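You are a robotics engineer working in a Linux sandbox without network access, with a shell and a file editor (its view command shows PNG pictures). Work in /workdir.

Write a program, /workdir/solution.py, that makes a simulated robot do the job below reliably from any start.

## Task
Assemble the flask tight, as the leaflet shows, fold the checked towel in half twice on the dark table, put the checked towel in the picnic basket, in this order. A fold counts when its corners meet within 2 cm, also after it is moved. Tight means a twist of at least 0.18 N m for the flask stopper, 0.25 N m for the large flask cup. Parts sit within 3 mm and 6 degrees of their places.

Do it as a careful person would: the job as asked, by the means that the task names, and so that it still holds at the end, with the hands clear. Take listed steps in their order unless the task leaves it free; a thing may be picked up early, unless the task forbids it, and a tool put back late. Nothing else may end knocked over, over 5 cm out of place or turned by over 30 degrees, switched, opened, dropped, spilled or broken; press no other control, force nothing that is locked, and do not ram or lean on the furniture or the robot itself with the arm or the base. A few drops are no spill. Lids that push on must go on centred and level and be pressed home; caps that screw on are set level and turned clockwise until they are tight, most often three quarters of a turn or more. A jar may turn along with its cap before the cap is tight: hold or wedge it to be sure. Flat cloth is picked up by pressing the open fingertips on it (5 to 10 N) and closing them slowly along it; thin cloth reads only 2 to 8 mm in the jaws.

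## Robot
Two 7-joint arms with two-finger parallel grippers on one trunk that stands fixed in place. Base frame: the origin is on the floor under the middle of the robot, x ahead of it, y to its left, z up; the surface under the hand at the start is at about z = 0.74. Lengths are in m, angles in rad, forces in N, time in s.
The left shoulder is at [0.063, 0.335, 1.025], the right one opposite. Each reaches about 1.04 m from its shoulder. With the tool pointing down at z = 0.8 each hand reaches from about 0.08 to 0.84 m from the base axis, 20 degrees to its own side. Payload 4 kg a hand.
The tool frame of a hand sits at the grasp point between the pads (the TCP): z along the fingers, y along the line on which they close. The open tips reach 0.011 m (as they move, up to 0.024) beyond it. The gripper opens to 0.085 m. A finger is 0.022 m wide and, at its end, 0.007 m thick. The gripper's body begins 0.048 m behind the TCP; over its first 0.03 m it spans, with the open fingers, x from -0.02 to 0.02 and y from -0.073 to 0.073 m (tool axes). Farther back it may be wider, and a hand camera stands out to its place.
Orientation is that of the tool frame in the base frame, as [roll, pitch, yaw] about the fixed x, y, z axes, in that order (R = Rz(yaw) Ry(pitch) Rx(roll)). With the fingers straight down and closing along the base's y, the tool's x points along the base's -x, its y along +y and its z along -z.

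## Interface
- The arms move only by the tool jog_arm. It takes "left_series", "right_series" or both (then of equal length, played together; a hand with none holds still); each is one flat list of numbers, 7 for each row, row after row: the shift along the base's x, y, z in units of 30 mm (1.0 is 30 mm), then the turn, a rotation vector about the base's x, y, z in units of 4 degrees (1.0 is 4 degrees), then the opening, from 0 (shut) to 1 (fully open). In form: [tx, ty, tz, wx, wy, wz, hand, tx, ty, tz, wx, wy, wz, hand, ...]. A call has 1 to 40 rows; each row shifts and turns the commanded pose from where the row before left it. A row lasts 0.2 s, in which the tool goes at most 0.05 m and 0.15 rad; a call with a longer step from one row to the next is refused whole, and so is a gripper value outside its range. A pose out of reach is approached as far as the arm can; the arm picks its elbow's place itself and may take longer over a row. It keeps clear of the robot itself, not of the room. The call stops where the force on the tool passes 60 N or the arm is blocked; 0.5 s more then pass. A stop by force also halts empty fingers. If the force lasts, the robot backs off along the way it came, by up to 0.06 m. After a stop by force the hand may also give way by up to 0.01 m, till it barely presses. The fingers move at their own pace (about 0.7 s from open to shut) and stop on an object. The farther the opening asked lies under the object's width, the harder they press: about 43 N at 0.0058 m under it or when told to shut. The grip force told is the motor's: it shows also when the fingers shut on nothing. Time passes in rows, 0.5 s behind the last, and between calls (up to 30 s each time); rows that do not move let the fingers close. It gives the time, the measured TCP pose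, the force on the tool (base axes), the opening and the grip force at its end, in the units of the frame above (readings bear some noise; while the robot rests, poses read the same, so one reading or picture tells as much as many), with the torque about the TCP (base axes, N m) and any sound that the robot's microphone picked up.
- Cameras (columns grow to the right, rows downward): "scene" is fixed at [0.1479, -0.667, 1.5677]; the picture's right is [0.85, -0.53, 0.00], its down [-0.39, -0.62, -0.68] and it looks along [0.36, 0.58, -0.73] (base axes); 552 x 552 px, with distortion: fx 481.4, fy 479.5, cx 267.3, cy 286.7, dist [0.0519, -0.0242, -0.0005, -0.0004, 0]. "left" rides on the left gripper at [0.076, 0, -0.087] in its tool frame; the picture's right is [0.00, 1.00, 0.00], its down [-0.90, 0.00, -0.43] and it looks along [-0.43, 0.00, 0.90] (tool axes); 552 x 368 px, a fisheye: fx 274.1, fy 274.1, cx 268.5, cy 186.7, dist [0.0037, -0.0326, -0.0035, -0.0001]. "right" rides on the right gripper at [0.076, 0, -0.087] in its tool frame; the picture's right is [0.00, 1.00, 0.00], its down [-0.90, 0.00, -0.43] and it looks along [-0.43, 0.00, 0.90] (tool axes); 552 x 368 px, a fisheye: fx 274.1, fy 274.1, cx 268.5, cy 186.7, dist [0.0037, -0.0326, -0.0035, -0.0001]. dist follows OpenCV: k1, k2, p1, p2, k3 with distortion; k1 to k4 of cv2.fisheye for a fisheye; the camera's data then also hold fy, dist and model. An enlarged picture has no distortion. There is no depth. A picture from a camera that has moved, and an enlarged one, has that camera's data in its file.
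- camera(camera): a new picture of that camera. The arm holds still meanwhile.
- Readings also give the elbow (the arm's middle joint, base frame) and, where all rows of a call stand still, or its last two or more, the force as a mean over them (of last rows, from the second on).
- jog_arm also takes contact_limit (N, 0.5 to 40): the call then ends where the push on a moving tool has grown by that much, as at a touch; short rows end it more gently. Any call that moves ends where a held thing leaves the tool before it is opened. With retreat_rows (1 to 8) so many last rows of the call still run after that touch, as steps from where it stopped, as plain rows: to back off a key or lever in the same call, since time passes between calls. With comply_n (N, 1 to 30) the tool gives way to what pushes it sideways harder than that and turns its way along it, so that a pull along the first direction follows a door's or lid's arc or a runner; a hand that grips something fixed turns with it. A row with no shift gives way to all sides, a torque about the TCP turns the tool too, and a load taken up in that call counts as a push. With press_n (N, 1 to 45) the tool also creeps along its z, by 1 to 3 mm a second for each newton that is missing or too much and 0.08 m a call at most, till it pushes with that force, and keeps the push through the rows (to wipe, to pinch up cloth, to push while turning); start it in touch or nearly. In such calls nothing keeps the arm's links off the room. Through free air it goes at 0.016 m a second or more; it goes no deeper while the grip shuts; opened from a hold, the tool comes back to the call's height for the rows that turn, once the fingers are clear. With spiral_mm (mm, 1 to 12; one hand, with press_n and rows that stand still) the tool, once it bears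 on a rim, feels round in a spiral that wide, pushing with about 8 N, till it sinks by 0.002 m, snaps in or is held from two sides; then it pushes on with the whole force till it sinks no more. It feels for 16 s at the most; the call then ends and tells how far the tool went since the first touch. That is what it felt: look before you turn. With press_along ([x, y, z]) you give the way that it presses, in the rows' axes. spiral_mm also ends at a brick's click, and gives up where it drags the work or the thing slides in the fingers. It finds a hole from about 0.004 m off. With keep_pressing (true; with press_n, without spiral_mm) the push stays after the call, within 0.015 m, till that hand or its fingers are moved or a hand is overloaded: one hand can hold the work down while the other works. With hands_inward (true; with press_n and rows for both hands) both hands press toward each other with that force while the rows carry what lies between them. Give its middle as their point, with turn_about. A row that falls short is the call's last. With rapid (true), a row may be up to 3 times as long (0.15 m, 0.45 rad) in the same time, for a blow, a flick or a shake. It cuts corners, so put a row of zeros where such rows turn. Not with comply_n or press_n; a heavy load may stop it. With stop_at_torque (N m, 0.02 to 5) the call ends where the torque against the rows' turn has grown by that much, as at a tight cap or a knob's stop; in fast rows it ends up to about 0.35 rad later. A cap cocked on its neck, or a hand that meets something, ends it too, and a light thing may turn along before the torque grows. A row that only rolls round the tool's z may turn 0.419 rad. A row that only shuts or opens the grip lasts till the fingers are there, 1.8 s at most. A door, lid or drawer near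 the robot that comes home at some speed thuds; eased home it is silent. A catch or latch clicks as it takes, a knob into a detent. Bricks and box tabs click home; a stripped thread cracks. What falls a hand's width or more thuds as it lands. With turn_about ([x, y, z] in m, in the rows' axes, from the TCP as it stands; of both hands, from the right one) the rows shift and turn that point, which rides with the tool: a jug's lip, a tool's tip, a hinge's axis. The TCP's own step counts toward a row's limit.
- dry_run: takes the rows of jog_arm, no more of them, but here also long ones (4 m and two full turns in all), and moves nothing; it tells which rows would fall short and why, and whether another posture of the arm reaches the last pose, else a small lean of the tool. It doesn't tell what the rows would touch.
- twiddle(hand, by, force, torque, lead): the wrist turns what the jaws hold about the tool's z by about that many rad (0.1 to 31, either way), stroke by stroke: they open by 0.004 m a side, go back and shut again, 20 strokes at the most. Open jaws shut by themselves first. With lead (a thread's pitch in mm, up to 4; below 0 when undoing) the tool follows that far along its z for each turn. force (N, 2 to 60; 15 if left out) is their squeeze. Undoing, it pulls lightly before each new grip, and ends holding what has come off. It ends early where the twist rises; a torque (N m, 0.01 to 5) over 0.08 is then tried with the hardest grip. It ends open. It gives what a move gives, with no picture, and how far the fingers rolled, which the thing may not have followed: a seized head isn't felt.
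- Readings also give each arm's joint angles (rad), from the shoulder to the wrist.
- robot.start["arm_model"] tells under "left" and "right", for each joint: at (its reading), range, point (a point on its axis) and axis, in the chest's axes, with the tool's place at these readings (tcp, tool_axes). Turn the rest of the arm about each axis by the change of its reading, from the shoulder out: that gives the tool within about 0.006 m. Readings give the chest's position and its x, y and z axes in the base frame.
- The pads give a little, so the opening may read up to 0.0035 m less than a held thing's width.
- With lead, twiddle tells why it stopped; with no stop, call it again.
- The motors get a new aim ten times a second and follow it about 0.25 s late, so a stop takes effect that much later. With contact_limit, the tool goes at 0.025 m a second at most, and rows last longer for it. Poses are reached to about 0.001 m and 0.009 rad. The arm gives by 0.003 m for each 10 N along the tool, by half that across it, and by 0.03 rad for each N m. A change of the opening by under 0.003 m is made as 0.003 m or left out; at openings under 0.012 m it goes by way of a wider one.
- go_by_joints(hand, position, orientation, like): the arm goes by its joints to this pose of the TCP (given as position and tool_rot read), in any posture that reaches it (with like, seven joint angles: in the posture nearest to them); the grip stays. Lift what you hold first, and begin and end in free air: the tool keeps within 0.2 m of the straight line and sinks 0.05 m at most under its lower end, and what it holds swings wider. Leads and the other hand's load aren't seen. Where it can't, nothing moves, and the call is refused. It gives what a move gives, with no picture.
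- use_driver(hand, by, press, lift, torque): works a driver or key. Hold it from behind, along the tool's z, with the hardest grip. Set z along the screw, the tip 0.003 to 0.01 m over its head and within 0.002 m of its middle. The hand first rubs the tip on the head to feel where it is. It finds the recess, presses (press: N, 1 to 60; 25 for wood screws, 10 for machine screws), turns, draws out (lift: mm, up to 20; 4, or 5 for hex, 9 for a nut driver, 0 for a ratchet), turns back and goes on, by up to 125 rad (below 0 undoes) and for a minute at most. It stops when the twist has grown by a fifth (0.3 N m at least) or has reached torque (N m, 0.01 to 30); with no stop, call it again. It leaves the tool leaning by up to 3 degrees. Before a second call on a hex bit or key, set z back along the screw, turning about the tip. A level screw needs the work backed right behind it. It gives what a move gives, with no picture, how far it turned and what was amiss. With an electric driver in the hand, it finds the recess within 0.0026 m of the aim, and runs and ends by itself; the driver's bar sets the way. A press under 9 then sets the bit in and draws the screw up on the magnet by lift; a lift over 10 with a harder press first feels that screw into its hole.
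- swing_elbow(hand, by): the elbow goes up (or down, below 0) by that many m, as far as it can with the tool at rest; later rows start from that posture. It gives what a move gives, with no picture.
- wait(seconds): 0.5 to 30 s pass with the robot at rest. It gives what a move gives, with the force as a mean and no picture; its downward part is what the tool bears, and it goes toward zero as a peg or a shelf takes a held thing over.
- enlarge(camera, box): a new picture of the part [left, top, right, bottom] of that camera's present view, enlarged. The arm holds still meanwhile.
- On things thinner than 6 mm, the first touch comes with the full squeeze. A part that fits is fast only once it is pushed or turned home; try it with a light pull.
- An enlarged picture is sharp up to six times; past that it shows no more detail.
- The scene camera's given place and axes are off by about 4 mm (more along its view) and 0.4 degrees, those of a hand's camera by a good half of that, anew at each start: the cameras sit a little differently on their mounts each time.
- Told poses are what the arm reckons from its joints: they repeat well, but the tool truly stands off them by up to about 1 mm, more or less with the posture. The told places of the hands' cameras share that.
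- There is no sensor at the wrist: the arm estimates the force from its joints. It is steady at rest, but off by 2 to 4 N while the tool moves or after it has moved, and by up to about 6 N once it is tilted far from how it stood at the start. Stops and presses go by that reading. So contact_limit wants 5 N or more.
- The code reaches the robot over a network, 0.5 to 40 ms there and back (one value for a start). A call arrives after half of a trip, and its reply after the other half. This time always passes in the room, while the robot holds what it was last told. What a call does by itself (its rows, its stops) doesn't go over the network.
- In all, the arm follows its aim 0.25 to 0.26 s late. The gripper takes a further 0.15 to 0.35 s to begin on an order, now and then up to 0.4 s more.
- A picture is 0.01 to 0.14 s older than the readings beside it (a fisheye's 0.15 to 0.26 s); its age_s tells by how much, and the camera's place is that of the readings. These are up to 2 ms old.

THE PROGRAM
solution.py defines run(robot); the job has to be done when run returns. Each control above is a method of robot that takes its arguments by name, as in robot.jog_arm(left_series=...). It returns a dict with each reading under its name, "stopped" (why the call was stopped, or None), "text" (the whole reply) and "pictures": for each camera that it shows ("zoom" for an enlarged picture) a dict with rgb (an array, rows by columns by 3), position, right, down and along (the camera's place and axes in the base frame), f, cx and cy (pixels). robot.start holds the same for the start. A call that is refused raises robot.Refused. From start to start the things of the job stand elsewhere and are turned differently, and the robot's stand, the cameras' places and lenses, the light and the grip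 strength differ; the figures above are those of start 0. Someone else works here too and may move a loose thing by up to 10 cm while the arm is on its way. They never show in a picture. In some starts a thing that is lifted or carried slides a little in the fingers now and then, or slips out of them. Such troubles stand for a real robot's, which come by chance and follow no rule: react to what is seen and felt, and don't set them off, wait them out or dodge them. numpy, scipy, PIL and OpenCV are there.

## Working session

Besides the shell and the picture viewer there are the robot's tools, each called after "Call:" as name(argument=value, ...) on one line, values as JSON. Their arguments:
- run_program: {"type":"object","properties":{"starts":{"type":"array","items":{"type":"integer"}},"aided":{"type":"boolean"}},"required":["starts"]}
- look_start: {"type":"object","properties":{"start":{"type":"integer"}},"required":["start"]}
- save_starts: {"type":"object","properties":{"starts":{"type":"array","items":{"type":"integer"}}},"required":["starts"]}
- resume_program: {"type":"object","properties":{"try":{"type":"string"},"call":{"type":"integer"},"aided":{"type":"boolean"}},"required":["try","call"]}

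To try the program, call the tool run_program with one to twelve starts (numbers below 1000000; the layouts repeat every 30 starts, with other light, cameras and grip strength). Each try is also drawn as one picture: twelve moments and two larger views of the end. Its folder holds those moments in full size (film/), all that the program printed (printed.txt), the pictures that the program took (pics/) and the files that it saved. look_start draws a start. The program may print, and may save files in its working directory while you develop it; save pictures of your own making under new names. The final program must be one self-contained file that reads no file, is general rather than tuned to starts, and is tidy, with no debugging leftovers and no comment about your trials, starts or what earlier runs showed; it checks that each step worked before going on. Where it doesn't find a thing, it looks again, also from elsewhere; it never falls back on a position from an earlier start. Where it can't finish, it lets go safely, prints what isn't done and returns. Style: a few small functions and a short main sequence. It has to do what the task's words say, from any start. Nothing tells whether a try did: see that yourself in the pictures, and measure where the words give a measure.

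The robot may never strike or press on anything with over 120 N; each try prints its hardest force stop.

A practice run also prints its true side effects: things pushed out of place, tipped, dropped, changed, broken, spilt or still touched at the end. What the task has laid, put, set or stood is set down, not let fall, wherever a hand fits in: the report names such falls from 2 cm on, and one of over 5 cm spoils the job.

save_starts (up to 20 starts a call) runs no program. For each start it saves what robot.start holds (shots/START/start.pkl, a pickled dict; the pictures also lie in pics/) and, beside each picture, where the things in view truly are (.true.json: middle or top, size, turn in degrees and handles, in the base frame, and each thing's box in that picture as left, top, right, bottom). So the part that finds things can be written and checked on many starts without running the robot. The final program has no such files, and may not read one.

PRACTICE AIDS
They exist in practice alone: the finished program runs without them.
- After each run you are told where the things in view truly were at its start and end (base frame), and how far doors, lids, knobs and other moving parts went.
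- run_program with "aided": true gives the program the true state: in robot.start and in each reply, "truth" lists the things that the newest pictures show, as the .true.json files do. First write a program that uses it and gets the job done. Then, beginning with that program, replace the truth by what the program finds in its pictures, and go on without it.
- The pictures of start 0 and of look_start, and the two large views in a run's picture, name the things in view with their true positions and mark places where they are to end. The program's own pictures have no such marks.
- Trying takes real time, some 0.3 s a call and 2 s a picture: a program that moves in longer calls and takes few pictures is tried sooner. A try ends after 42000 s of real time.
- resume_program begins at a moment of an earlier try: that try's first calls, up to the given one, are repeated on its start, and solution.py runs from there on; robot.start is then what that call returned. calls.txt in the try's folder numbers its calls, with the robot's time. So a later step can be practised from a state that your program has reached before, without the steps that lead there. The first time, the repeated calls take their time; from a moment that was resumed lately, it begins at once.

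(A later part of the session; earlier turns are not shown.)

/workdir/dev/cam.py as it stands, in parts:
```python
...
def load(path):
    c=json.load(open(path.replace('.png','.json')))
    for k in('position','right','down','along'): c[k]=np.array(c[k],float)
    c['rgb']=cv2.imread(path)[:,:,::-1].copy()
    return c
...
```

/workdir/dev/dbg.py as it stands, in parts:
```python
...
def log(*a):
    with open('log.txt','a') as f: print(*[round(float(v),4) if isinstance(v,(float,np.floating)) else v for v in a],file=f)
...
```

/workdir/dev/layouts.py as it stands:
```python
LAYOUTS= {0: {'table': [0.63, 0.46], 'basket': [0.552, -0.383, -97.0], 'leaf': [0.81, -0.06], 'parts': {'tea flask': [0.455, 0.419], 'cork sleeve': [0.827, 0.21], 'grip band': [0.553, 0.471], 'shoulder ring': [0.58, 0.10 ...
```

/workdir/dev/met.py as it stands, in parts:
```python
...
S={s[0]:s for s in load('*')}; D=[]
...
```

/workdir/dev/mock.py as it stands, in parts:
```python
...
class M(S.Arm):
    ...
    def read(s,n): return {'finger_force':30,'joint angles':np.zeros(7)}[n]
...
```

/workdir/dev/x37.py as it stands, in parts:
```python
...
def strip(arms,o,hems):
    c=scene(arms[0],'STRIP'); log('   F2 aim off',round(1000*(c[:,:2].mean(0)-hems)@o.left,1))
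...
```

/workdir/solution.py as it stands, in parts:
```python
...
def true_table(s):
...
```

```bash
cd /workdir; for f in $(ls runs/090_start141/pics/*_zoom.json | sed -n 6,30p); do echo $(basename $f) $(cat $f | cut -c1-230); done; sed -n 26,62p runs/090_start141/log.txt | cut -c1-200
```

```text
083_zoom.json {"position": [0.6627, -0.0451, 0.987], "right": [0.436, -0.8999, 0.0005], "down": [-0.8133, -0.3937, 0.4283], "along": [-0.3853, -0.1871, -0.9037], "f": 867.3, "cx": 275.8, "cy": 730.6, "age_s": 0.169}
095_zoom.json {"position": [0.7283, -0.0148, 0.8972], "right": [0.4359, -0.9, 0.0002], "down": [-0.8136, -0.3939, 0.4278], "along": [-0.3849, -0.1868, -0.9038], "f": 732.5, "cx": 279.0, "cy": 143.4, "age_s": 0.174}
097_zoom.json {"position": [0.5343, -0.3081, 1.0885], "right": [-0.0003, -1.0, 0.0044], "down": [-0.9044, 0.0021, 0.4268], "along": [-0.4268, -0.0039, -0.9044], "f": 1195.2, "cx": 286.7, "cy": 890.4, "age_s": 0.156}
100_zoom.json {"position": [0.5344, -0.3081, 1.0885], "right": [-0.0002, -1.0, 0.0044], "down": [-0.9043, 0.0021, 0.4269], "along": [-0.4269, -0.0039, -0.9043], "f": 732.5, "cx": 279.0, "cy": 143.4, "age_s": 0.175}
111_zoom.json {"position": [0.6091, -0.3713, 0.946], "right": [0.6784, -0.7346, 0.0077], "down": [-0.6671, -0.6116, 0.4253], "along": [-0.3077, -0.2937, -0.905], "f": 865.3, "cx": 284.1, "cy": 730.1, "age_s": 0.168}
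122_zoom.json {"position": [0.6559, -0.4315, 0.853], "right": [-0.7818, -0.6236, -0.0003], "down": [-0.5645, 0.7076, 0.425], "along": [-0.2649, 0.3325, -0.9052], "f": 717.1, "cx": 277.4, "cy": 139.7, "age_s": 0.185}
125_zoom.json {"position": [0.537, -0.3078, 1.0888], "right": [-0.0007, -1.0, -0.0007], "down": [-0.9032, 0.0004, 0.4292], "along": [-0.4292, 0.0009, -0.9032], "f": 1202.9, "cx": 278.5, "cy": 887.9, "age_s": 0.185}
127_zoom.json {"position": [0.5371, -0.3079, 1.0886], "right": [-0.0009, -1.0, -0.0008], "down": [-0.9031, 0.0005, 0.4294], "along": [-0.4294, 0.0011, -0.9031], "f": 717.1, "cx": 277.4, "cy": 139.7, "age_s": 0.184}
144_zoom.json {"position": [0.5458, -0.2164, 0.9313], "right": [0.0036, -1.0, 0.0043], "down": [-0.9004, -0.0014, 0.4352], "along": [-0.4352, -0.0054, -0.9004], "f": 894.2, "cx": 277.8, "cy": 753.2, "age_s": 0.157}
155_zoom.json {"position": [0.6011, -0.1653, 0.8486], "right": [0.6824, -0.731, 0.006], "down": [-0.6617, -0.6141, 0.4302], "along": [-0.3108, -0.2976, -0.9027], "f": 782.0, "cx": 279.1, "cy": 136.6, "age_s": 0.184}
158_zoom.json {"position": [0.5364, -0.3081, 1.0892], "right": [0.003, -1.0, 0.0002], "down": [-0.9031, -0.0026, 0.4294], "along": [-0.4294, -0.0014, -0.9031], "f": 1197.8, "cx": 278.8, "cy": 891.1, "age_s": 0.174}
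160_zoom.json {"position": [0.5365, -0.308, 1.089], "right": [0.0032, -1.0, 0.0001], "down": [-0.903, -0.0029, 0.4297], "along": [-0.4297, -0.0015, -0.903], "f": 777.7, "cx": 277.5, "cy": 137.3, "age_s": 0.163}
184_zoom.json {"position": [0.478, -0.2146, 0.9382], "right": [0.3028, -0.9531, 0.0053], "down": [-0.8644, -0.2721, 0.423], "along": [-0.4017, -0.1326, -0.9061], "f": 632.6, "cx": 277.4, "cy": 585.7, "age_s": 0.158}
185_zoom.json {"position": [0.478, -0.2146, 0.9382], "right": [0.3027, -0.9531, 0.0054], "down": [-0.8644, -0.2721, 0.4229], "along": [-0.4016, -0.1326, -0.9061], "f": 904.3, "cx": 280.1, "cy": 748.4, "age_s": 0.162}
194_zoom.json {"position": [0.4934, -0.1417, 0.8486], "right": [0.9767, -0.2146, 0.0065], "down": [-0.1963, -0.8803, 0.4318], "along": [-0.0869, -0.4231, -0.902], "f": 782.0, "cx": 279.1, "cy": 136.6, "age_s": 0.173}
196_zoom.json {"position": [0.5372, -0.3082, 1.0897], "right": [0.0028, -1.0, 0.007], "down": [-0.9025, 0.0005, 0.4305], "along": [-0.4305, -0.0075, -0.9025], "f": 1213.3, "cx": 278.5, "cy": 895.6, "age_s": 0.167}
198_zoom.json {"position": [0.5372, -0.3081, 1.0896], "right": [0.0031, -1.0, 0.007], "down": [-0.9024, 0.0003, 0.4308], "along": [-0.4308, -0.0076, -0.9024], "f": 782.0, "cx": 279.1, "cy": 136.6, "age_s": 0.166}
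211_zoom.json {"position": [0.4506, -0.2307, 0.9373], "right": [0.2922, -0.9564, 0.0022], "down": [-0.8646, -0.2633, 0.4279], "along": [-0.4086, -0.1269, -0.9039], "f": 629.1, "cx": 275.8, "cy": 585.1, "age_s": 0.173}
212_zoom.json {"position": [0.4506, -0.2307, 0.9373], "right": [0.2921, -0.9564, 0.0022], "down": [-0.8647, -0.2632, 0.4277], "along": [-0.4084, -0.1268, -0.904], "f": 901.4, "cx": 275.8, "cy": 751.3, "age_s": 0.187}
223_zoom.json {"position": [0.453, -0.1565, 0.849], "right": [0.9976, -0.0702, 0.0033], "down": [-0.0648, -0.8996, 0.4317], "along": [-0.0274, -0.4309, -0.902], "f": 782.0, "cx": 279.1, "cy": 136.6, "age_s": 0.176}
225_zoom.json {"position": [0.5365, -0.3092, 1.09], "right": [0.001, -1.0, 0.0043], "down": [-0.9047, 0.001, 0.4261], "along": [-0.4261, -0.0042, -0.9047], "f": 1202.9, "cx": 278.5, "cy": 887.9, "age_s": 0.171}
227_zoom.json {"position": [0.5365, -0.3092, 1.09], "right": [0.0012, -1.0, 0.0042], "down": [-0.9047, 0.0008, 0.4261], "along": [-0.4261, -0.0043, -0.9047], "f": 782.0, "cx": 279.1, "cy": 136.6, "age_s": 0.17}
240_zoom.json {"position": [0.4483, -0.2313, 0.9375], "right": [0.2964, -0.955, 0.0064], "down": [-0.8631, -0.265, 0.43], "along": [-0.409, -0.133, -0.9028], "f": 628.7, "cx": 282.5, "cy": 586.9, "age_s": 0.184}
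241_zoom.json {"position": [0.4483, -0.2313, 0.9375], "right": [0.2964, -0.955, 0.0064], "down": [-0.8631, -0.2649, 0.4299], "along": [-0.4089, -0.133, -0.9028], "f": 895.7, "cx": 284.4, "cy": 753.6, "age_s": 0.168}
250_zoom.json {"position": [0.4647, -0.1568, 0.8486], "right": [0.9755, -0.2201, 0.0004], "down": [-0.1989, -0.8802, 0.431], "along": [-0.0945, -0.4205, -0.9024], "f": 782.0, "cx": 279.1, "cy": 136.6, "age_s": 0.159}
  picked grip band r t 163.3 [ 0.6081 -0.3718  0.7656] [-0.9  0.   0. ] F [-0.5, 1.2, 0.1] T [-0.2, 0.23, 0.06] op 0.0612 24.9
measure tea flask 0.162 [-0.0001 -0.0006] c 1.6288 u 0.1014 r 0 true (array([ 1.5, -1. ]), 0)
slip [ 1.2 -0.3]
over seat 0.0379 True
  spiral r t 197.2 [ 0.5367 -0.3065  0.8542] [ 0.07  0.   -0.01] F [3.4, 1.1, 5.7] T [-0.1, 0.09, -0.01] op 0.0612 24.9
      > the right tool went since the first touch: [-0.0013, 0.0002, -0.0011]
over seat -0.0024 True
mounted grip band 203.2
measure shoulder ring 0.01 [-0.     -0.0004] c 1.0574 u 0.3593 r 0 true (array([ 1. , -1.4]), 0)
  picked shoulder ring r t 216.2 [ 0.5451 -0.2166  0.7613] [0.75 0.   0.  ] F [0.2, 0.1, 0.2] T [-0.06, 0.13, 0.06] op 0.0564 24.8
measure tea flask 0.162 [ 0.0001 -0.0008] c 1.6425 u 0.0959 r 0 true (array([ 1.6, -0.8]), 0)
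slip [-0.3  1.2]
over seat 0.0134 True
  spiral r t 246.7 [ 0.5366 -0.3046  0.9044] [ 0.07  0.01 -0.01] F [0.4, -3.8, 8.2] T [-0.17, 0.17, 0.2] op 0.0564 23.8
      > the right tool went since the first touch: [-0.0006, 0.0021, -0.0001]
over seat 0.0131 True
MISHAP the shoulder ring did not go on
  mishap r t 248.6 [ 0.5373 -0.3047  0.9435] [ 0.07  0.02 -0.01] F [0.4, -0.7, 1.0] T [0.1, 0.27, 0.12] op 0.0564 24.3
  mishap l t 248.6 [0.42   0.4785 1.1199] [0.  0.1 0. ] F [-0.2, -0.2, -0.9] T [0.05, -0.06, -0.14] op 0.0852 0.1
examine shoulder ring 0.1683 [ 0.493 -0.226] 1.5708 2.3569 [(np.float32(0.17), 1.6)] {'centre': [0.475, -0.214, 0.745], 'yaw': -116.0, 'tilt': 0, 'foot_top_z': [0.74, 0.75]}
measure shoulder ring 0.01 [-0.0016 -0.0009] c 1.0844 u 0.2997 r 0 true (array([ 1.4, -0.9]), 0)
  picked shoulder ring r t 278.2 [ 0.4766 -0.215   0.7615] [1.35 0.   0.  ] F [0.1, 0.7, 1.2] T [-0.05, 0.14, 0.15] op 0.0564 24.0
measure tea flask 0.162 [-0.0001 -0.0007] c 1.5494 u 0.0977 r 0 true (array([ 1.5, -0.5]), 0)
slip [0.  2.1]
MISHAP the shoulder ring slid in the fingers
  mishap r t 284.7 [ 0.4604 -0.3078  1.0028] [-0.  0.  0.] F [0.1, 0.2, -0.5] T [-0.19, 0.14, -0.08] op 0.0564 24.3
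      > 2.85 times; it has an f, cx and cy of its own
  mishap l t 284.7 [0.42   0.4785 1.1199] [0.  0.1 0. ] F [1.0, 0.0, -0.9] T [0.09, 0.05, -0.03] op 0.0852 0.1
      > 2.85 times; it has an f, cx and cy of its own
examine shoulder ring 0.1696 [ 0.4674 -0.2378] 1.5708 2.3569 [(np.float32(0.17), 1.6)] {'centre': [0.446, -0.23, 0.745], 'yaw': -167.0, 'tilt': 0, 'foot_top_z': [0.74, 0.75]}
measure shoulder ring 0.01 [-0.003  -0.0009] c 1.0819 u 0.3191 r 0 true (array([ 1. , -0.9]), 0)
  picked shoulder ring r t 313.7 [ 0.4469 -0.2311  0.7615] [1.5 0.  0. ] F [-0.4, -0.6, 0.8] T [-0.04, 0.05, 0.17] op 0.0568 24.5
measure tea flask 0.162 [0. 0.] c 1.5935 u 0.097 r 0 true (array([ 1.6, -0.5]), 0)
slip [0.  2.7]
MISHAP the shoulder ring slid in the fingers
  mishap r t 320.4 [ 0.4602 -0.3086  1.0028] [-0.  0.  0.] F [-0.2, -1.1, -0.5] T [0.13, 0.04, -0.07] op 0.0568 24.8
      > 2.85 times; it has an f, cx and cy of its own
```

```bash
cd /workdir; cat > /tmp/s3.py <<'E'
import sys,glob,pickle,numpy as np
sys.path.insert(0,'/workdir'); import solution as S
for f in sorted(glob.glob('shots/*/start.pkl'))[:30]:
    s=pickle.load(open(f,'rb')); o=[]
    for h in('left','right'):
        R=S.Rotation.from_euler('xyz',s[h+'_tool_rot']).as_matrix(); c=s['pictures'][h]
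        o+=[np.round(1000*(c['position']-np.array(s[h+'_position'])-R@S.LENS),1),np.round(R.T@c['along'],4),np.round(R.T@c['right'],4)]
    print(f,*o)
E
python3 /tmp/s3.py
```

```text
shots/0/start.pkl [-0.  -0.  -0.1] [-0.431   0.0002  0.9024] [-0.0005  1.     -0.0003] [0.2 1.4 0. ] [-0.4309  0.0008  0.9023] [ 0.0008  1.     -0.0005]
shots/1/start.pkl [ 0.5 -0.1  0. ] [-0.43   -0.0016  0.9028] [-0.0006  1.      0.0015] [ 0.2 -0.9  0.2] [-0.4299 -0.0002  0.903 ] [0.0003 1.     0.0003]
shots/10/start.pkl [ 0.4  0.3 -0.3] [-0.4299 -0.0008  0.9029] [-0.0003  1.      0.0008] [1.1 0.  0. ] [-0.4299 -0.0001  0.9029] [0.0005 1.     0.0003]
shots/11/start.pkl [-0.1 -0.4 -0.4] [-0.4296  0.0008  0.903 ] [ 0.0012  1.     -0.0004] [ 0.5  1.8 -0.1] [-0.4298 -0.0012  0.9029] [0.0005 1.     0.0017]
shots/12/start.pkl [ 0.2 -0.1 -0. ] [-0.43    0.0009  0.9028] [-0.0001  1.     -0.0011] [-0.5  0.7  0.1] [-0.4307  0.0012  0.9025] [ 0.0001  1.     -0.0013]
shots/13/start.pkl [ 0.4 -0.1 -0.1] [-0.4294 -0.0007  0.9032] [-0.0013  1.      0.0001] [ 0.1 -1.3  0.3] [-0.4298  0.0004  0.9029] [ 0.0004  1.     -0.0003]
shots/14/start.pkl [-0.2  0.2 -0.3] [-0.4305  0.0009  0.9026] [ 0.0008  1.     -0.0006] [0.9 0.8 0.2] [-0.4307  0.0022  0.9025] [ 0.001   1.     -0.0019]
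shots/15/start.pkl [ 0.4 -0.3 -0.5] [-0.4307 -0.0006  0.9026] [-0.0005  1.      0.0004] [-0.9  0.2  0.2] [-0.4305 -0.0002  0.9026] [-0.      1.      0.0002]
shots/16/start.pkl [-0.3  0.2 -0.5] [-0.4306  0.0008  0.9026] [ 0.0012  1.     -0.0003] [ 1.  -0.7  0.2] [-0.429   0.0008  0.9033] [0.0024 1.     0.0004]
shots/17/start.pkl [0.3 0.1 0.1] [-0.4299 -0.001   0.9029] [-0.0006  1.      0.0009] [-0.2  0.7  0.2] [-0.4296  0.0001  0.903 ] [-0.0001  1.     -0.0003]
shots/18/start.pkl [ 0.1  0.1 -0.3] [-0.4295 -0.      0.9031] [0.0006 1.     0.0004] [0.3 1.1 0.3] [-0.4298  0.0006  0.903 ] [ 0.0008  1.     -0.0002]
shots/19/start.pkl [ 0.4  0.4 -0.4] [-0.4326 -0.0002  0.9015] [-0.0012  1.     -0.0004] [ 1.3 -0.3  0.2] [-0.4316  0.0006  0.902 ] [-0.0002  1.     -0.0007]
shots/2/start.pkl [ 0.2 -0.2 -0.3] [-0.4321  0.001   0.9018] [-0.0002  1.     -0.0012] [-0.3  0.3  0.3] [-0.4303  0.0016  0.9028] [ 0.0005  1.     -0.0017]
shots/20/start.pkl [ 0.5  0.3 -0.4] [-0.4319  0.0007  0.9019] [-0.0022  1.     -0.0018] [ 1.4 -0.9  0. ] [-0.4314  0.0005  0.9022] [-0.0016  1.     -0.0013]
shots/21/start.pkl [ 0.3 -0.1 -0.2] [-0.4321 -0.0001  0.9018] [0.0014 1.     0.0007] [-0.2 -0.4 -0. ] [-0.431  -0.0004  0.9024] [-0.0005  1.      0.0002]
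shots/22/start.pkl [ 0.5  0.1 -0.1] [-0.4312 -0.001   0.9023] [-0.0005  1.      0.0008] [ 0.1 -0.4 -0.2] [-0.4307 -0.0014  0.9025] [-0.0014  1.      0.0008]
shots/23/start.pkl [ 0.4 -0.2 -0.2] [-0.4314 -0.0019  0.9022] [-0.0004  1.      0.0019] [0.6 0.6 0. ] [-0.4318 -0.0008  0.902 ] [0.0001 1.     0.001 ]
shots/24/start.pkl [ 0.3 -0.1 -0.1] [-0.4291 -0.0026  0.9033] [-0.0011  1.      0.0023] [-0.9  0.2  0.3] [-0.4299 -0.0012  0.9028] [-0.0009  1.      0.0009]
shots/25/start.pkl [-1.  -0.4 -0.9] [-0.4302  0.0001  0.9027] [0.0007 1.     0.0002] [-0.3 -0.9 -0.1] [-0.4307 -0.0001  0.9025] [0.     1.     0.0002]
shots/26/start.pkl [ 0.2 -0.5 -0.4] [-0.4315  0.0013  0.902 ] [ 0.0014  1.     -0.0009] [-1.1 -0.1 -0.1] [-0.4318  0.0006  0.902 ] [ 0.      1.     -0.0006]
shots/27/start.pkl [ 0.2  0.1 -0.3] [-0.4301 -0.0001  0.9029] [-0.0011  1.     -0.0004] [-0.   1.3  0.2] [-0.4318 -0.0012  0.902 ] [-0.0002  1.      0.0013]
shots/28/start.pkl [ 0.6  0.  -0.2] [-0.4295 -0.0009  0.9031] [-0.     1.     0.001] [-0.8 -0.9 -0.1] [-0.4309 -0.0002  0.9024] [-0.0002  1.      0.    ]
shots/29/start.pkl [ 0.3 -0.3 -0.4] [-0.4292  0.0014  0.9033] [ 0.0016  1.     -0.0008] [-0.6 -0.3  0.2] [-0.4296  0.0015  0.903 ] [ 0.0009  1.     -0.0013]
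shots/3/start.pkl [-0.1 -0.1 -0.3] [-0.4313 -0.0022  0.9022] [0.0003 1.     0.0025] [ 0.7  1.  -0.1] [-0.4308 -0.0019  0.9025] [-0.0004  1.      0.0019]
shots/4/start.pkl [ 0.5 -0.2 -0.6] [-0.4305  0.0006  0.9025] [-0.0014  1.     -0.0014] [ 0.6 -0.9  0.1] [-0.4311 -0.0004  0.9024] [-0.002   1.     -0.0005]
shots/5/start.pkl [ 0.1 -0.4 -0.2] [-0.43   -0.0003  0.9028] [0.0003 1.     0.0005] [-0.8  0.8  0.2] [-0.4299 -0.0014  0.903 ] [-0.0015  1.      0.0009]
shots/6/start.pkl [ 0.2 -0.1 -0.3] [-0.4295  0.0014  0.9031] [-0.0012  1.     -0.0021] [ 1.  -0.6  0. ] [-0.4313  0.0016  0.9022] [-0.0008  1.     -0.0022]
shots/7/start.pkl [ 0.3  0.  -0.5] [-0.4305  0.0011  0.9025] [ 0.0011  1.     -0.0007] [1.4 0.4 0. ] [-0.431   0.0009  0.9023] [ 0.0014  1.     -0.0003]
shots/8/start.pkl [ 0.2  0.1 -0.3] [-0.4307 -0.0004  0.9025] [-0.0024  1.     -0.0006] [-0.7 -0.2  0.1] [-0.4313  0.0009  0.9022] [-0.0009  1.     -0.0014]
shots/9/start.pkl [ 0.7  0.1 -0.5] [-0.4305  0.0018  0.9026] [ 0.0014  1.     -0.0014] [ 1.  -0.5  0. ] [-0.4297  0.0014  0.903 ] [ 0.0019  1.     -0.0007]
```

```bash
cd /workdir; cat > /tmp/s4.py <<'E'
import glob,re,numpy as np
R={'left':[],'right':[]}; SP={'left':[0,0,0],'right':[0,0,0]}
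for f in sorted(glob.glob('runs/0[7-9]*/log.txt')):
    t=open(f).read(); m=re.search(r'builder (\w+)',t)
    if not m: continue
    s=np.array([[float(v) for v in x.split()] for x in re.findall(r'^slip \[(.*)\]',t,re.M)])
    if not len(s): continue
    s=s[np.hypot(*s.T)<2.9]; R[m.group(1)]+=list(s); sp=SP[m.group(1)]; sp[0]+=len(s); sp[1]+=t.count('  spiral '); sp[2]+=t.count('did not go on')
for k in R: print(k,len(R[k]),np.std(R[k],0),SP[k])
E
python3 /tmp/s4.py; grep -n "held thing\|picked\|MISHAP\|mounted\|over seat\|FAILED" runs/090_start190/log.txt | cut -c1-160 | head -40
```

```text
left 420 [0.26973532 0.43898015] [420, 4, 3]
right 35 [0.5430526  0.94968953] [35, 2, 1]
13:  picked tea flask l t 76.9 [0.381  0.5766 0.896 ] [0.6 0.  0. ] F [0.2, -2.1, 6.0] T [0.24, -0.01, -0.03] op 0.0468 27.1
20:  picked cork sleeve l t 119.2 [0.5708 0.5774 0.8109] [0.75 0.   0.  ] F [1.1, -1.3, -0.4] T [0.31, -0.05, -0.14] op 0.0611 26.6
23:over seat -0.0015 True
24:mounted cork sleeve 139.9
26:  picked grip band l t 149.4 [0.6545 0.4224 0.7664] [0.15 0.   0.  ] F [-0.4, 0.8, 4.0] T [0.1, -0.23, 0.08] op 0.0611 26.6
29:over seat 0.0002 True
30:mounted grip band 169.8
32:  picked shoulder ring l t 182.6 [0.4482 0.4686 0.7614] [0.3 0.  0. ] F [0.7, -1.8, 1.0] T [0.41, -0.15, -0.08] op 0.0567 26.9
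35:over seat -0.0003 True
36:mounted shoulder ring 200.2
38:  picked leaf infuser l t 209.9 [0.6994 0.543  0.8073] [0.3 0.  0. ] F [-0.9, -0.9, -1.6] T [0.35, -0.29, -0.15] op 0.034 26.7
41:   !! 219.5 ['stopped in row 2 (left hand): the held thing left the tool; the commanded pose is now the measured one']
42:over seat 0.0054 True
45:over seat 0.0055 True
46:MISHAP the leaf infuser did not go on
50:  picked tea flask l t 257.1 [0.4894 0.3367 0.8955] [-0.  0.  0.] F [-0.7, -3.2, 0.8] T [0.58, -0.26, -0.23] op 0.0567 26.7
51:MISHAP the fingers missed the tea flask
78:FAILED the tea flask is nowhere to be seen
```

```bash
cd /workdir; grep -h "^zone" runs/090_*/log.txt runs/088_*/log.txt | cut -c1-330; python3 - <<'E'
exec(open('dev/layouts.py').read()); print(LAYOUTS[29])
E
sed -n 38,46p runs/090_start190/log.txt | cut -c1-220; cat dev/mock.py
```

```text
zone Zone(near=np.float64(0.21700000000000014), far=np.float64(0.5720000000000001), y=0, ground=Ground(mix=(1, -0.5, -1.3), reach=20)) 0.217 0.7269 [array([ 0.429, -0.604]), np.float64(-9.769962616701378e-15)] true Zone(near=0.21999999999999997, far=0.575, y=0.0, ground=Ground(mix=(1, -0.5, -1.3), reach=20)) [0.48, 0.21] [0.426,
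zone Zone(near=np.float64(0.3200000000000002), far=np.float64(0.6750000000000002), y=0, ground=Ground(mix=(1, -0.5, -1.3), reach=20)) 0.32 0.835 [array([ 0.507, -0.448]), np.float64(-0.04500000000000948)] true Zone(near=0.31999999999999995, far=0.6749999999999999, y=0.0, ground=Ground(mix=(1, -0.5, -1.3), reach=20)) [0.58, 0.41]
zone Zone(near=np.float64(0.42000000000000026), far=np.float64(0.7660000000000006), y=0, ground=Ground(mix=(1, -0.5, -1.3), reach=20)) 0.42 0.935 [array([ 0.594, -0.451]), np.float64(-0.09000000000000918)] true Zone(near=0.42000000000000004, far=0.775, y=0.0, ground=Ground(mix=(1, -0.5, -1.3), reach=20)) [0.68, 0.31] [0.592, -0.
zone Zone(near=np.float64(0.3230000000000002), far=np.float64(0.6660000000000005), y=0, ground=Ground(mix=(1, -0.5, -1.3), reach=20)) 0.323 0.835 [array([ 0.615, -0.454]), np.float64(0.029999999999990035)] true Zone(near=0.31999999999999995, far=0.6705, y=0.0, ground=Ground(mix=(1, -0.5, -1.3), reach=20)) [0.58, 0.41] [0.607, -0
zone Zone(near=np.float64(0.27200000000000013), far=np.float64(0.6270000000000001), y=0, ground=Ground(mix=(1, -0.5, -1.3), reach=20)) 0.272 0.79 [array([ 0.519, -0.493]), np.float64(-0.015000000000009672)] true Zone(near=0.27, far=0.625, y=0.0, ground=Ground(mix=(1, -0.5, -1.3), reach=20)) [0.53, 0.36] [0.51, -0.495, -91.0]
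zone Zone(near=np.float64(0.26900000000000013), far=np.float64(0.6240000000000001), y=0, ground=Ground(mix=(1, -0.5, -1.3), reach=20)) 0.269 0.785 [array([ 0.438, -0.517]), np.float64(-0.04500000000000948)] true Zone(near=0.27, far=0.625, y=0.0, ground=Ground(mix=(1, -0.5, -1.3), reach=20)) [0.53, 0.36] [0.439, -0.52, -92.0]
zone Zone(near=np.float64(0.3200000000000002), far=np.float64(0.6750000000000002), y=0, ground=Ground(mix=(1, -0.5, -1.3), reach=20)) 0.32 0.84 [array([ 0.54 , -0.541]), np.float64(-0.1800000000000086)] true Zone(near=0.31999999999999995, far=0.6749999999999999, y=0.0, ground=Ground(mix=(1, -0.5, -1.3), reach=20)) [0.58, 0.31] [
zone Zone(near=np.float64(0.27400000000000013), far=np.float64(0.6290000000000001), y=np.float64(-0.090000000000028), ground=Ground(mix=(1, -0.5, -1.3), reach=20)) 0.274 0.785 [array([ 0.504, -0.688]), np.float64(-9.769962616701378e-15)] true Zone(near=0.27, far=0.625, y=-0.02999999999999997, ground=Ground(mix=(1, -0.5, -1.3), r
zone Zone(near=np.float64(0.2693200000000001), far=np.float64(0.6243200000000001), y=0, ground=Ground(mix=(1, -0.5, -1.3), reach=20)) 0.2693 0.785 [array([ 0.444, -0.484]), np.float64(0.07499999999998974)] true Zone(near=0.27, far=0.625, y=0.0, ground=Ground(mix=(1, -0.5, -1.3), reach=20)) [0.53, 0.36] [0.441, -0.488, -86.0]
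zone Zone(near=np.float64(0.3200000000000002), far=np.float64(0.6710000000000005), y=0, ground=Ground(mix=(1, -0.5, -1.3), reach=20)) 0.32 0.84 [array([ 0.549, -0.529]), np.float64(0.16499999999998916)] true Zone(near=0.31999999999999995, far=0.6705, y=0.0, ground=Ground(mix=(1, -0.5, -1.3), reach=20)) [0.58, 0.31] [0.543, -0.52
zone Zone(near=np.float64(0.27000000000000013), far=np.float64(0.6250000000000001), y=np.float64(0.051000000000000156), ground=Ground(mix=(1, -0.5, -1.3), reach=20)) 0.27 0.79 [array([ 0.468, -0.334]), np.float64(0.05999999999998984)] true Zone(near=0.27, far=0.625, y=0.04299999999999998, ground=Ground(mix=(1, -0.5, -1.3), reach
zone Zone(near=np.float64(0.3240000000000002), far=np.float64(0.6790000000000002), y=0, ground=Ground(mix=(1, -0.5, -1.3), reach=20)) 0.324 0.84 [array([ 0.504, -0.415]), np.float64(0.14999999999998925)] true Zone(near=0.31999999999999995, far=0.6749999999999999, y=0.0, ground=Ground(mix=(1, -0.5, -1.3), reach=20)) [0.58, 0.41] 
zone Zone(near=np.float64(0.3220000000000002), far=np.float64(0.6770000000000002), y=np.float64(0.07500000000000007), ground=Ground(mix=(1, -0.5, -1.3), reach=20)) 0.322 0.835 [array([ 0.504, -0.31 ]), np.float64(0.04499999999998994)] true Zone(near=0.31999999999999995, far=0.6749999999999999, y=0.07100000000000001, ground=Groun
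zone Zone(near=np.float64(0.3720000000000002), far=np.float64(0.6910000000000005), y=np.float64(0.1050000000000001), ground=Ground(mix=(1, -0.5, -1.3), reach=20)) 0.372 0.885 [array([ 0.657, -0.28 ]), np.float64(0.10499999999998955)] true Zone(near=0.37, far=0.7015, y=0.10399999999999998, ground=Ground(mix=(1, -0.5, -1.3), reach
zone Zone(near=np.float64(0.3230000000000002), far=np.float64(0.6780000000000002), y=np.float64(0.012000000000000122), ground=Ground(mix=(1, -0.5, -1.3), reach=20)) 0.323 0.84 [array([ 0.504, -0.373]), np.float64(0.029999999999990035)] true Zone(near=0.31999999999999995, far=0.6749999999999999, y=0.01200000000000001, ground=Grou
zone Zone(near=np.float64(0.27000000000000013), far=np.float64(0.6250000000000001), y=0, ground=Ground(mix=(1, -0.5, -1.3), reach=20)) 0.27 0.785 [array([ 0.447, -0.481]), np.float64(-0.030000000000009575)] true Zone(near=0.27, far=0.625, y=0.0, ground=Ground(mix=(1, -0.5, -1.3), reach=20)) [0.53, 0.36] [0.44, -0.484, -92.0]
zone Zone(near=np.float64(0.27000000000000013), far=np.float64(0.5860000000000004), y=0, ground=Ground(mix=(1, -0.5, -1.3), reach=20)) 0.27 0.79 [array([ 0.54 , -0.421]), np.float64(0.05999999999998984)] true Zone(near=0.27, far=0.5895, y=0.0, ground=Ground(mix=(1, -0.5, -1.3), reach=20)) [0.53, 0.36] [0.537, -0.42, -86.0]
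zone Zone(near=np.float64(0.3200000000000002), far=np.float64(0.6750000000000002), y=np.float64(-0.18500000000002598), ground=Ground(mix=(1, -0.5, -1.3), reach=20)) 0.32 0.835 [array([ 0.531, -0.85 ]), np.float64(-9.769962616701378e-15)] true Zone(near=0.31999999999999995, far=0.6749999999999999, y=-0.18, ground=Ground(mix=(1, -
zone Zone(near=np.float64(0.3250000000000002), far=np.float64(0.6800000000000002), y=0, ground=Ground(mix=(1, -0.5, -1.3), reach=20)) 0.325 0.84 [array([ 0.513, -0.427]), np.float64(-0.04500000000000948)] true Zone(near=0.31999999999999995, far=0.6749999999999999, y=0.0, ground=Ground(mix=(1, -0.5, -1.3), reach=20)) [0.58, 0.41]
zone Zone(near=np.float64(0.3700000000000002), far=np.float64(0.6860000000000005), y=0, ground=Ground(mix=(1, -0.5, -1.3), reach=20)) 0.37 0.875 [array([ 0.549, -0.409]), np.float64(-0.10500000000000909)] true Zone(near=0.37, far=0.6905, y=0.0, ground=Ground(mix=(1, -0.5, -1.3), reach=20)) [0.63, 0.46] [0.547, -0.406, -96.0]
zone Zone(near=np.float64(0.20800000000000013), far=np.float64(0.5630000000000002), y=np.float64(-0.21599999999999986), ground=Ground(mix=(1, -0.5, -1.3), reach=20)) 0.208 0.735 [array([ 0.426, -0.601]), np.float64(-9.769962616701378e-15)] true Zone(near=0.21999999999999997, far=0.575, y=0.0, ground=Ground(mix=(1, -0.5, -1.3), r
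{'table': [0.48, 0.21], 'basket': [0.426, -0.602, -90.0], 'leaf': [0.664, -0.315], 'parts': {'tea flask': [0.539, -0.053], 'cork sleeve': [0.582, 0.069], 'grip band': [0.282, 0.222], 'shoulder ring': [0.572, 0.21], 'leaf infuser': [0.48, 0.101], 'stopper seal': [0.489, -0.178], 'small flask cup': [0.339, -0.15], 'flask stopper': [0.653, 0.144], 'large flask cup': [0.403, 0.09]}}
  picked leaf infuser l t 209.9 [0.6994 0.543  0.8073] [0.3 0.  0. ] F [-0.9, -0.9, -1.6] T [0.35, -0.29, -0.15] op 0.034 26.7
measure tea flask 0.162 [ 0.     -0.0002] c 1.5259 u 0.1099 r 0 true (array([-0.8, -0.9]), 0)
slip [ 0.  -0.3]
   !! 219.5 ['stopped in row 2 (left hand): the held thing left the tool; the commanded pose is now the measured one']
over seat 0.0054 True
  spiral l t 242.2 [0.4881 0.3341 0.9336] [ 0.02 -0.    0.  ] F [0.8, 3.0, 8.4] T [0.1, 0.01, -0.17] op 0.0 21.3
      > the left tool went since the first touch: [-0.0005, -0.0033, 0.0003]
over seat 0.0055 True
MISHAP the leaf infuser did not go on
# kinematic mock: runs folds and pack on every layout and reports rows that my arm model cannot reach
import sys,numpy as np,types
sys.path.insert(0,'/workdir'); import solution as S
from scipy.spatial.transform import Rotation
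for n in ('log','show','st','rel','peek','peek_scene','gaps','mark','keep','record','flat','strip','keep_corner','keep_top','keep_stack','keep_view'): setattr(S,n,lambda *a,**k:None)
S.V.update(kind=1,k=0); S.log=lambda *a,**k:PROB.append(a) if 'no stroke' in str(a[0]) or 'glance' in str(a[0]) and abs(a[1])>0.1 else None
PROB=[]
class M(S.Arm):
    def __init__(s,side,pair):
        s.side=side; s.winding=-1 if side=='left' else 1; s.shoulder=np.array([0.06,-0.33*s.winding,1.025]); s.width=S.JAWS; s.load=None; s.pair=pair; pair.append(s)
        s.aim,s.attitude=S.rest_pose(s); s.attitude=np.array(s.attitude,float)
    position=property(lambda s:s.aim); axes=property(lambda s:S.tool_axes(s.attitude)); opening=property(lambda s:max(s.width,0.0041))
    def read(s,n): return {'finger_force':30,'joint angles':np.zeros(7)}[n]
    def resync(s): pass
    clock=0; lens_error=np.ones(3)
    def close_up(s,*a): return None
    def picture(s): return None
    def call(s,*a,**k): return {}
def play(paths,**o):
    import traceback; where='>'.join(f.name+':'+f.line[:70]*(f.name=='fold_across') for f in traceback.extract_stack()[2:-1] if f.name not in('follow','go','carry','<module>','lift'))
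    n=max(map(len,paths.values())); worst={}
    for k in range(n):
        for a,p in paths.items():
            a.aim,a.attitude=p[min(k,len(p)-1)]
            span=S.length(a.aim-0.31*S.tool_axes(a.attitude)[:,2]-a.shoulder); j=a.posture(a.aim,a.attitude)
            if j is None: worst[a.side+' reach']=max(worst.get(a.side+' reach',0),round(max(0.245-span,span-0.735),3)); worst[a.side+' span']=round(span,2)
            elif not a.reaches(a.aim,a.attitude,0): worst[a.side+' joint']=np.round(j[5:],1).tolist()
        if all(a.posture(a.aim,a.attitude) is not None for a in a.pair):
            g=S.arms_gap({b:(b.aim,b.attitude) for b in a.pair})
            if g<0.09: worst['gap']=min(worst.get('gap',9),round(g,3))
    if worst: PROB.append((where,worst))
    return True
S.play=play
class Rect(S.Outline):
    def __init__(s,centre,size,table,zone,angle=0):
        s.centre,s.ahead,s.left,s.size=centre,S.heading(angle),S.heading(angle+np.pi/2),np.array(size); s.area=s.size.prod(); s.folded=size[1]<0.2
        s.grid=g=S.Grid(centre-0.3,centre+0.3,0.002); s.mask=np.all(np.abs((g.xy-centre)@np.array([s.ahead,s.left]).T)<np.array(size)/2,-1)
        s.depth=(S.ndimage.distance_transform_edt(s.mask)-S.ndimage.distance_transform_edt(~s.mask))*0.002
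        x=g.xy[...,0]; s.handy=(x>zone.near+0.03)&(x<zone.far-0.04)&(table.grid.lookup(table.to_clutter,g.xy)>0.035)
    def middle_line(s,g,a): return g
class Corner:
    def __init__(s,arm,table,o,end,side):
        s.tip=o.corner(end,side)[0]; s.inward=np.array([-end*o.ahead,-side*o.left]); s.miss=0.0062
        try: S.look_closely(arm,table,s.tip)
        except S.Mishap: PROB.append(('no look',arm.side,end,side,s.tip.round(2)))
    def top(s,arm,table):
        for p in S.glance_poses(arm,table,S.at(s.tip,0.015),S.bearing(s.inward.sum(0))): S.travel(arm,table,*p)
        return S.at(s.tip,0.01)
_cal=S.calibrate; S.calibrate=lambda arm,t,p,sight,g=():_cal(arm,t,p,lambda:np.zeros(2),g)
S.Corner=Corner; S.sample=lambda v,p:np.ones(p.shape,np.float32)
S.crimp=lambda arm,table,o,c:S.crimp_as(0,arm,table,c)
S.drift=lambda b,a,w,xy,most:np.array([-most,0]); S.wood_colour=lambda v:0; S.find_basket=lambda v:None
def one(s,dy=0):
    t,z=S.true_table(s); z=z._replace(y=z.y+dy); pair=[]; arms=M('left',pair),M('right',pair); PROB.clear()
    try:
        S.calibrate_on_basket(arms,t,z); S.rest_both(arms,t); S.look_down(arms,z); o=Rect(np.array([z.far-0.035-0.14,z.y]),(0.305,0.43),t,z)
        p=S.hem_poses(arms,t,o,o.corner(-1,1)[0],o.corner(-1,-1)[0])
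        if p is None: PROB.append(('near hem',None))
        else:
            S.approach(p); S.follow({a:[q] for a,q in p.items()}); S.pinch(p); c=S.Carrier(arms,t); c.span=0.4; c.carry([(c.middle,0.2,S.ABREAST),(np.array([t.front+0.13,z.y]),0.38,S.ABREAST)]); c.lay(z.y,S.SHORT,z.far-0.035); S.release(arms); S.look_down(arms,z)
        for side in (1,-1):
            if S.end_poses(arms,t,o,side) is None: PROB.append(('end %d'%side,None))
        S.corners_clean(arms,t,o,1,1); S.dress_corners(arms,t,o); S.look_down(arms,z); S.corners_clean(arms,t,o,-1,1)
        S.fold_lengthwise(arms,t,z,S.long_middle(o)); m=np.mean([S.tips_of(a)[:2] for a in arms],0); S.look_down(arms,z)
        S.fold_across(arms,t,z,Rect(m-[0.066,0],(0.1565,0.43),t,z)); m=np.mean([S.tips_of(a)[:2] for a in arms],0); S.look_down(arms,z)
        o=Rect(m-[0.095,0],(0.217,0.1565),t,z); S.rest(arms[0],t); S.corner_gap(arms[1],t,o,-1,S.open_side(z))
        (x,y),ang=t.basket; zb=S.Zone(x-0.16,x+0.185,y); ob=Rect(t.basket[0]+[0.005,0],(0.217,0.1565),t,zb,ang)
        S.see_basket=lambda arms,t:(S.rest(arms[0],t),S.look_down(arms[1:],zb),(ob,1))[2]
        S.pack(arms,t,z,o); S.fetch(arms,t,z); S.rest_both(arms,t)
    except S.Failure as f:
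        import traceback; PROB.append(('FAIL',str(f),[x.name for x in traceback.extract_tb(f.__traceback__)][1:]))
    if PROB: print(s,'front %.2f far %.2f y %.2f'%(t.front,z.far,z.y),*PROB,sep='\n     ' if len(PROB)>1 else ' ')
S.pack=S._pack
for a in sys.argv[1:] or range(30): one(*[f(v) for f,v in zip((int,float),str(a).split(':'))])
```

```bash
cd /workdir; python3 - <<'E'
import solution as S, numpy as np
for s in range(30):
    t,z=S.true_table(s)
    if z.far<0.63: print(s,np.round([t.front,z.far,z.y],3),S.LAYOUTS[s]['leaf'], t.grid.xy[t.tall].min(0),t.grid.xy[t.tall].max(0))
E
grep -c "meet the other" runs/08[5-9]*/log.txt runs/090*/log.txt | grep -v ":0"; grep -n "meet the other\|STRIP\|clamped\|REDO" runs/090_start119/log.txt runs/088_start166/log.txt | cut -c1-260 | head -40
```

```text
1 [ 0.27   0.625 -0.03 ] [0.714, -0.353] [ 0.61 -0.56] [1.045 0.945]
3 [0.27  0.625 0.043] [0.714, -0.074] [ 0.61 -0.28] [1.045 0.945]
12 [0.27  0.625 0.003] [0.701, 0.002] [ 0.61  -0.205] [1.045 0.945]
16 [0.27  0.625 0.   ] [0.714, -0.165] [ 0.61 -0.37] [1.045 0.945]
17 [0.27  0.625 0.   ] [0.713, -0.164] [ 0.61 -0.37] [1.045 0.945]
19 [0.27 0.59 0.  ] [0.662, -0.059] [ 0.59  -0.265] [1.045 0.945]
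25 [0.27  0.625 0.   ] [0.714, -0.165] [ 0.61 -0.37] [1.045 0.945]
26 [0.27  0.625 0.   ] [0.706, -0.136] [ 0.61  -0.345] [1.045 0.945]
29 [0.22  0.575 0.   ] [0.664, -0.315] [ 0.56 -0.52] [1.045 0.945]
runs/088_start171/log.txt:6
runs/090_start119/log.txt:3
runs/090_start119/log.txt:163:STRIP t 1036.9 real 1997 [[369,218,1],[372,-220,1],[368,-219,2],[372,211,3]] open 0.52 
runs/090_start119/log.txt:166:   !! 1072.6 ['right hand out of reach, approached as far as the arm can: row 3 (row 3: the arm would meet the other arm; short by 0.017 m and 0.']
runs/090_start119/log.txt:167:    clamped l 5.2/6 r 0.0/18
runs/090_start119/log.txt:168:   d:clamped t 1076.8 real 2178 [[401,208,1],[401,-202,1],[398,-201,2],[402,200,3]] open 0.44 
runs/090_start119/log.txt:169:REDO the towel did not follow both hands
runs/090_start119/log.txt:277:STRIP t 1939.2 real 4750 [[372,-222,6],[373,205,3],[372,217,1],[373,-219,1]] open 0.5 
runs/090_start119/log.txt:280:   !! 1961.7 ['right hand out of reach, approached as far as the arm can: row 3 (row 3: the arm would meet the other arm; short by 0.007 m and 0.']
runs/090_start119/log.txt:281:    clamped l 2.0/23 r 0.0/19
runs/090_start119/log.txt:282:   d:clamped t 1966.2 real 4817 [[406,-205,6],[409,195,3],[411,207,1],[404,-202,1]] open 0.44 
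runs/090_start119/log.txt:283:REDO the towel did not follow both hands
runs/090_start119/log.txt:334:STRIP t 2352.9 real 5930 [[371,-220,2],[368,209,1],[370,217,1],[373,-221,1]] open 0.51 
runs/090_start119/log.txt:337:   !! 2387.9 ['right hand out of reach, approached as far as the arm can: row 4 (row 4: the arm would meet the other arm; short by 0.018 m and 0.']
runs/090_start119/log.txt:338:    clamped l 5.2/3 r 0.0/19
runs/090_start119/log.txt:339:   d:clamped t 2391.6 real 6083 [[398,-202,2],[397,197,1],[401,204,1],[400,-203,1]] open 0.44 
runs/090_start119/log.txt:340:REDO the towel did not follow both hands
runs/088_start166/log.txt:156:STRIP t 1087.4 real 2231 [[419,219,1],[421,-217,3],[419,-220,5],[422,214,15]] open 0.52 
runs/088_start166/log.txt:159:    clamped l 5.6/5 r 4.0/29
runs/088_start166/log.txt:160:   d:clamped t 1124.7 real 2353 [[443,175,1],[446,-175,2],[445,-177,4],[445,171,16]] open 0.38 
runs/088_start166/log.txt:181:    clamped r 4.8/28
runs/088_start166/log.txt:198:REDO done
runs/088_start166/log.txt:241:REDO the right arm was stopped on its way
runs/088_start166/log.txt:317:STRIP t 2310.2 real 5369 [[419,-214,5],[426,206,28],[421,218,1],[420,-212,1]] open 0.51 
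runs/088_start166/log.txt:320:    clamped l 5.3/4 r 4.0/29
runs/088_start166/log.txt:321:   d:clamped t 2347.2 real 5495 [[447,-181,5],[444,161,28],[440,174,1],[447,-180,1]] open 0.39 
runs/088_start166/log.txt:330:REDO the corners of the second fold don't meet
runs/088_start166/log.txt:389:STRIP t 2765.2 real 6467 [[418,215,19],[421,-216,5],[427,-222,8],[429,209,14]] open 0.52 
runs/088_start166/log.txt:392:    clamped l 1.9/29 r 3.2/29
runs/088_start166/log.txt:393:   d:clamped t 2796.8 real 6598 [[439,187,15],[450,-180,5],[457,-186,9],[448,184,13]] open 0.4 
runs/088_start166/log.txt:407:REDO the corners of the second fold don't meet
```

```bash
cd /workdir; cat > /tmp/a1.py <<'E'
import sys,glob,json,re,os,cv2,numpy as np
T=[]
for d in ['runs/090_start119','runs/088_start166','runs/088_start153','runs/090_start197','runs/090_start175']:
    en=[float(l.split()[1]) for l in open(d+'/calls.txt') if 'enlarge' in l]; Z=sorted(glob.glob(d+'/pics/*_zoom.png'),key=lambda f:int(os.path.basename(f).split('_')[0]))
    for l in open(d+'/log.txt'):
        if l.startswith('STRIP'): s=l.strip()
        if '    clamped l' in l: c=l.strip()
        m=re.search(r'd:clamped t ([\d.]+)',l)
        if m:
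            i=max(k for k,t in enumerate(en) if t<=float(m.group(1))); j=json.load(open(Z[i][:-3]+'json'))
            z=0.9028*np.array(j['along'])-0.43*np.array(j['down']); x=-0.43*np.array(j['along'])-0.9028*np.array(j['down']); tcp=np.array(j['position'])-0.076*x+0.087*z
            print(d[-3:],s[22:90],c,np.round(tcp,3),np.round(z,2)); o=cv2.resize(cv2.imread(Z[i]),(300,300)); cv2.putText(o,d[-3:]+c[8:],(3,14),0,0.5,(0,255,0),1); T.append(o)
T=T[:15]; T+=[T[0]*0]*(-len(T)%5); cv2.imwrite('/tmp/m.png',np.vstack([np.hstack(T[i:i+5]) for i in range(0,len(T),5)]))
E
python3 /tmp/a1.py; ls -d runs/0[78]*start{19,49,79,109,139,169} 2>/dev/null; grep -n "STRIP\|clamped\|REDO\|FAIL" runs/088_start169/log.txt | cut -c1-150
```

```text
119 97 [[369,218,1],[372,-220,1],[368,-219,2],[372,211,3]] open 0.52 clamped l 5.2/6 r 0.0/18 [ 0.346 -0.     0.802] [ 0.78 -0.   -0.63]
119 50 [[372,-222,6],[373,205,3],[372,217,1],[373,-219,1]] open 0.5 clamped l 2.0/23 r 0.0/19 [ 0.353 -0.001  0.8  ] [ 0.78  0.   -0.62]
119 30 [[371,-220,2],[368,209,1],[370,217,1],[373,-221,1]] open 0.51 clamped l 5.2/3 r 0.0/19 [ 0.359 -0.001  0.795] [ 0.78  0.   -0.62]
166 31 [[419,219,1],[421,-217,3],[419,-220,5],[422,214,15]] open 0.52 clamped l 5.6/5 r 4.0/29 [ 0.443 -0.001  0.768] [ 0.78  0.   -0.62]
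166 69 [[419,-214,5],[426,206,28],[421,218,1],[420,-212,1]] open 0.51 clamped l 5.3/4 r 4.0/29 [0.442 0.003 0.772] [ 0.78  0.   -0.62]
166 67 [[418,215,19],[421,-216,5],[427,-222,8],[429,209,14]] open 0.52 clamped l 1.9/29 r 3.2/29 [0.445 0.001 0.773] [ 0.78  0.01 -0.62]
153 7 [[415,265,2],[419,-169,1],[426,-175,1],[418,262,1]] open 0.51 clamped l 3.1/43 r 4.1/42 [0.44  0.05  0.773] [ 0.78  0.01 -0.62]
153 88 [[417,266,8],[418,-171,2],[420,-173,1],[419,263,6]] open 0.52 clamped l 3.1/43 r 3.7/43 [0.442 0.049 0.773] [ 0.78  0.01 -0.62]
153 46 [[420,-172,1],[421,261,7],[419,269,13],[418,-165,2]] open 0.52 clamped l 2.0/43 r 3.1/44 [0.443 0.052 0.772] [ 0.78  0.01 -0.62]
153 09 [[418,-173,7],[417,258,10],[420,266,5],[421,-168,4]] open 0.51 clamped l 4.8/13 r 4.1/43 [0.439 0.05  0.773] [ 0.78  0.01 -0.62]
153 92 [[421,-173,2],[421,263,1],[420,265,2],[418,-165,2]] open 0.51 clamped l 0.0/35 r 2.7/42 [0.439 0.051 0.773] [ 0.78  0.   -0.62]
197 17 [[420,216,1],[421,-221,1],[420,-223,2],[420,212,3]] open 0.52 clamped l 6.5/6 r 4.4/20 [0.442 0.    0.773] [ 0.78  0.01 -0.62]
197 20 [[417,216,3],[421,-215,14],[420,-223,1],[419,214,1]] open 0.5 clamped l 5.1/3 r 4.4/19 [ 0.442 -0.     0.773] [ 0.78  0.   -0.62]
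197 53 [[422,-221,1],[418,210,4],[418,214,12],[420,-221,5]] open 0.5 clamped l 5.1/5 r 4.4/20 [ 0.44  -0.002  0.773] [ 0.78  0.01 -0.62]
175 03 [[420,220,4],[420,-217,1],[420,-220,11],[418,212,4]] open 0.5 clamped l 3.7/32 r 4.8/6 [0.442 0.001 0.773] [ 0.78  0.   -0.62]
175 75 [[419,220,6],[420,-216,1],[416,-218,10],[422,215,7]] open 0.51 clamped l 3.2/32 r 3.7/32 [0.442 0.001 0.774] [ 0.78  0.01 -0.62]
175 50 [[418,-218,7],[418,208,16],[417,216,4],[421,-220,3]] open 0.5 clamped l 4.8/9 r 3.7/31 [ 0.442 -0.     0.774] [ 0.78  0.02 -0.62]
175 02 [[423,-222,1],[419,213,2],[418,215,11],[418,-218,8]] open 0.51 clamped l 3.7/32 r 3.7/32 [ 0.444 -0.001  0.774] [ 0.78  0.01 -0.63]
runs/074_start49
runs/075_start79
runs/078_start79
runs/080_start109
runs/088_start169
179:STRIP t 1102.5 real 2076 [[385,218,12],[384,-209,2],[387,-218,4],[388,214,1]] open 0.5 
182:    clamped l 2.4/40 r 3.6/40
183:   d:clamped t 1127.2 real 2174 [[408,171,12],[403,-163,2],[408,-172,4],[410,168,1]] open 0.36 
204:    clamped r 4.8/32
221:REDO done
295:STRIP t 1850.6 real 4085 [[385,212,11],[386,-209,2],[387,-221,2],[386,214,1]] open 0.52 
298:    clamped l 4.8/6 r 3.6/40
299:   d:clamped t 1888.8 real 4239 [[403,168,11],[406,-162,2],[409,-174,3],[406,171,1]] open 0.38 
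313:REDO the corners of the second fold don't meet
474:STRIP t 3036.6 real 7158 [[384,217,11],[383,-209,3],[383,-220,1],[387,218,1]] open 0.51 
477:    clamped l 5.2/8 r 3.6/40
478:   d:clamped t 3077.1 real 7333 [[399,172,11],[406,-164,3],[408,-175,1],[403,174,1]] open 0.38 
499:    clamped r 4.4/39
```

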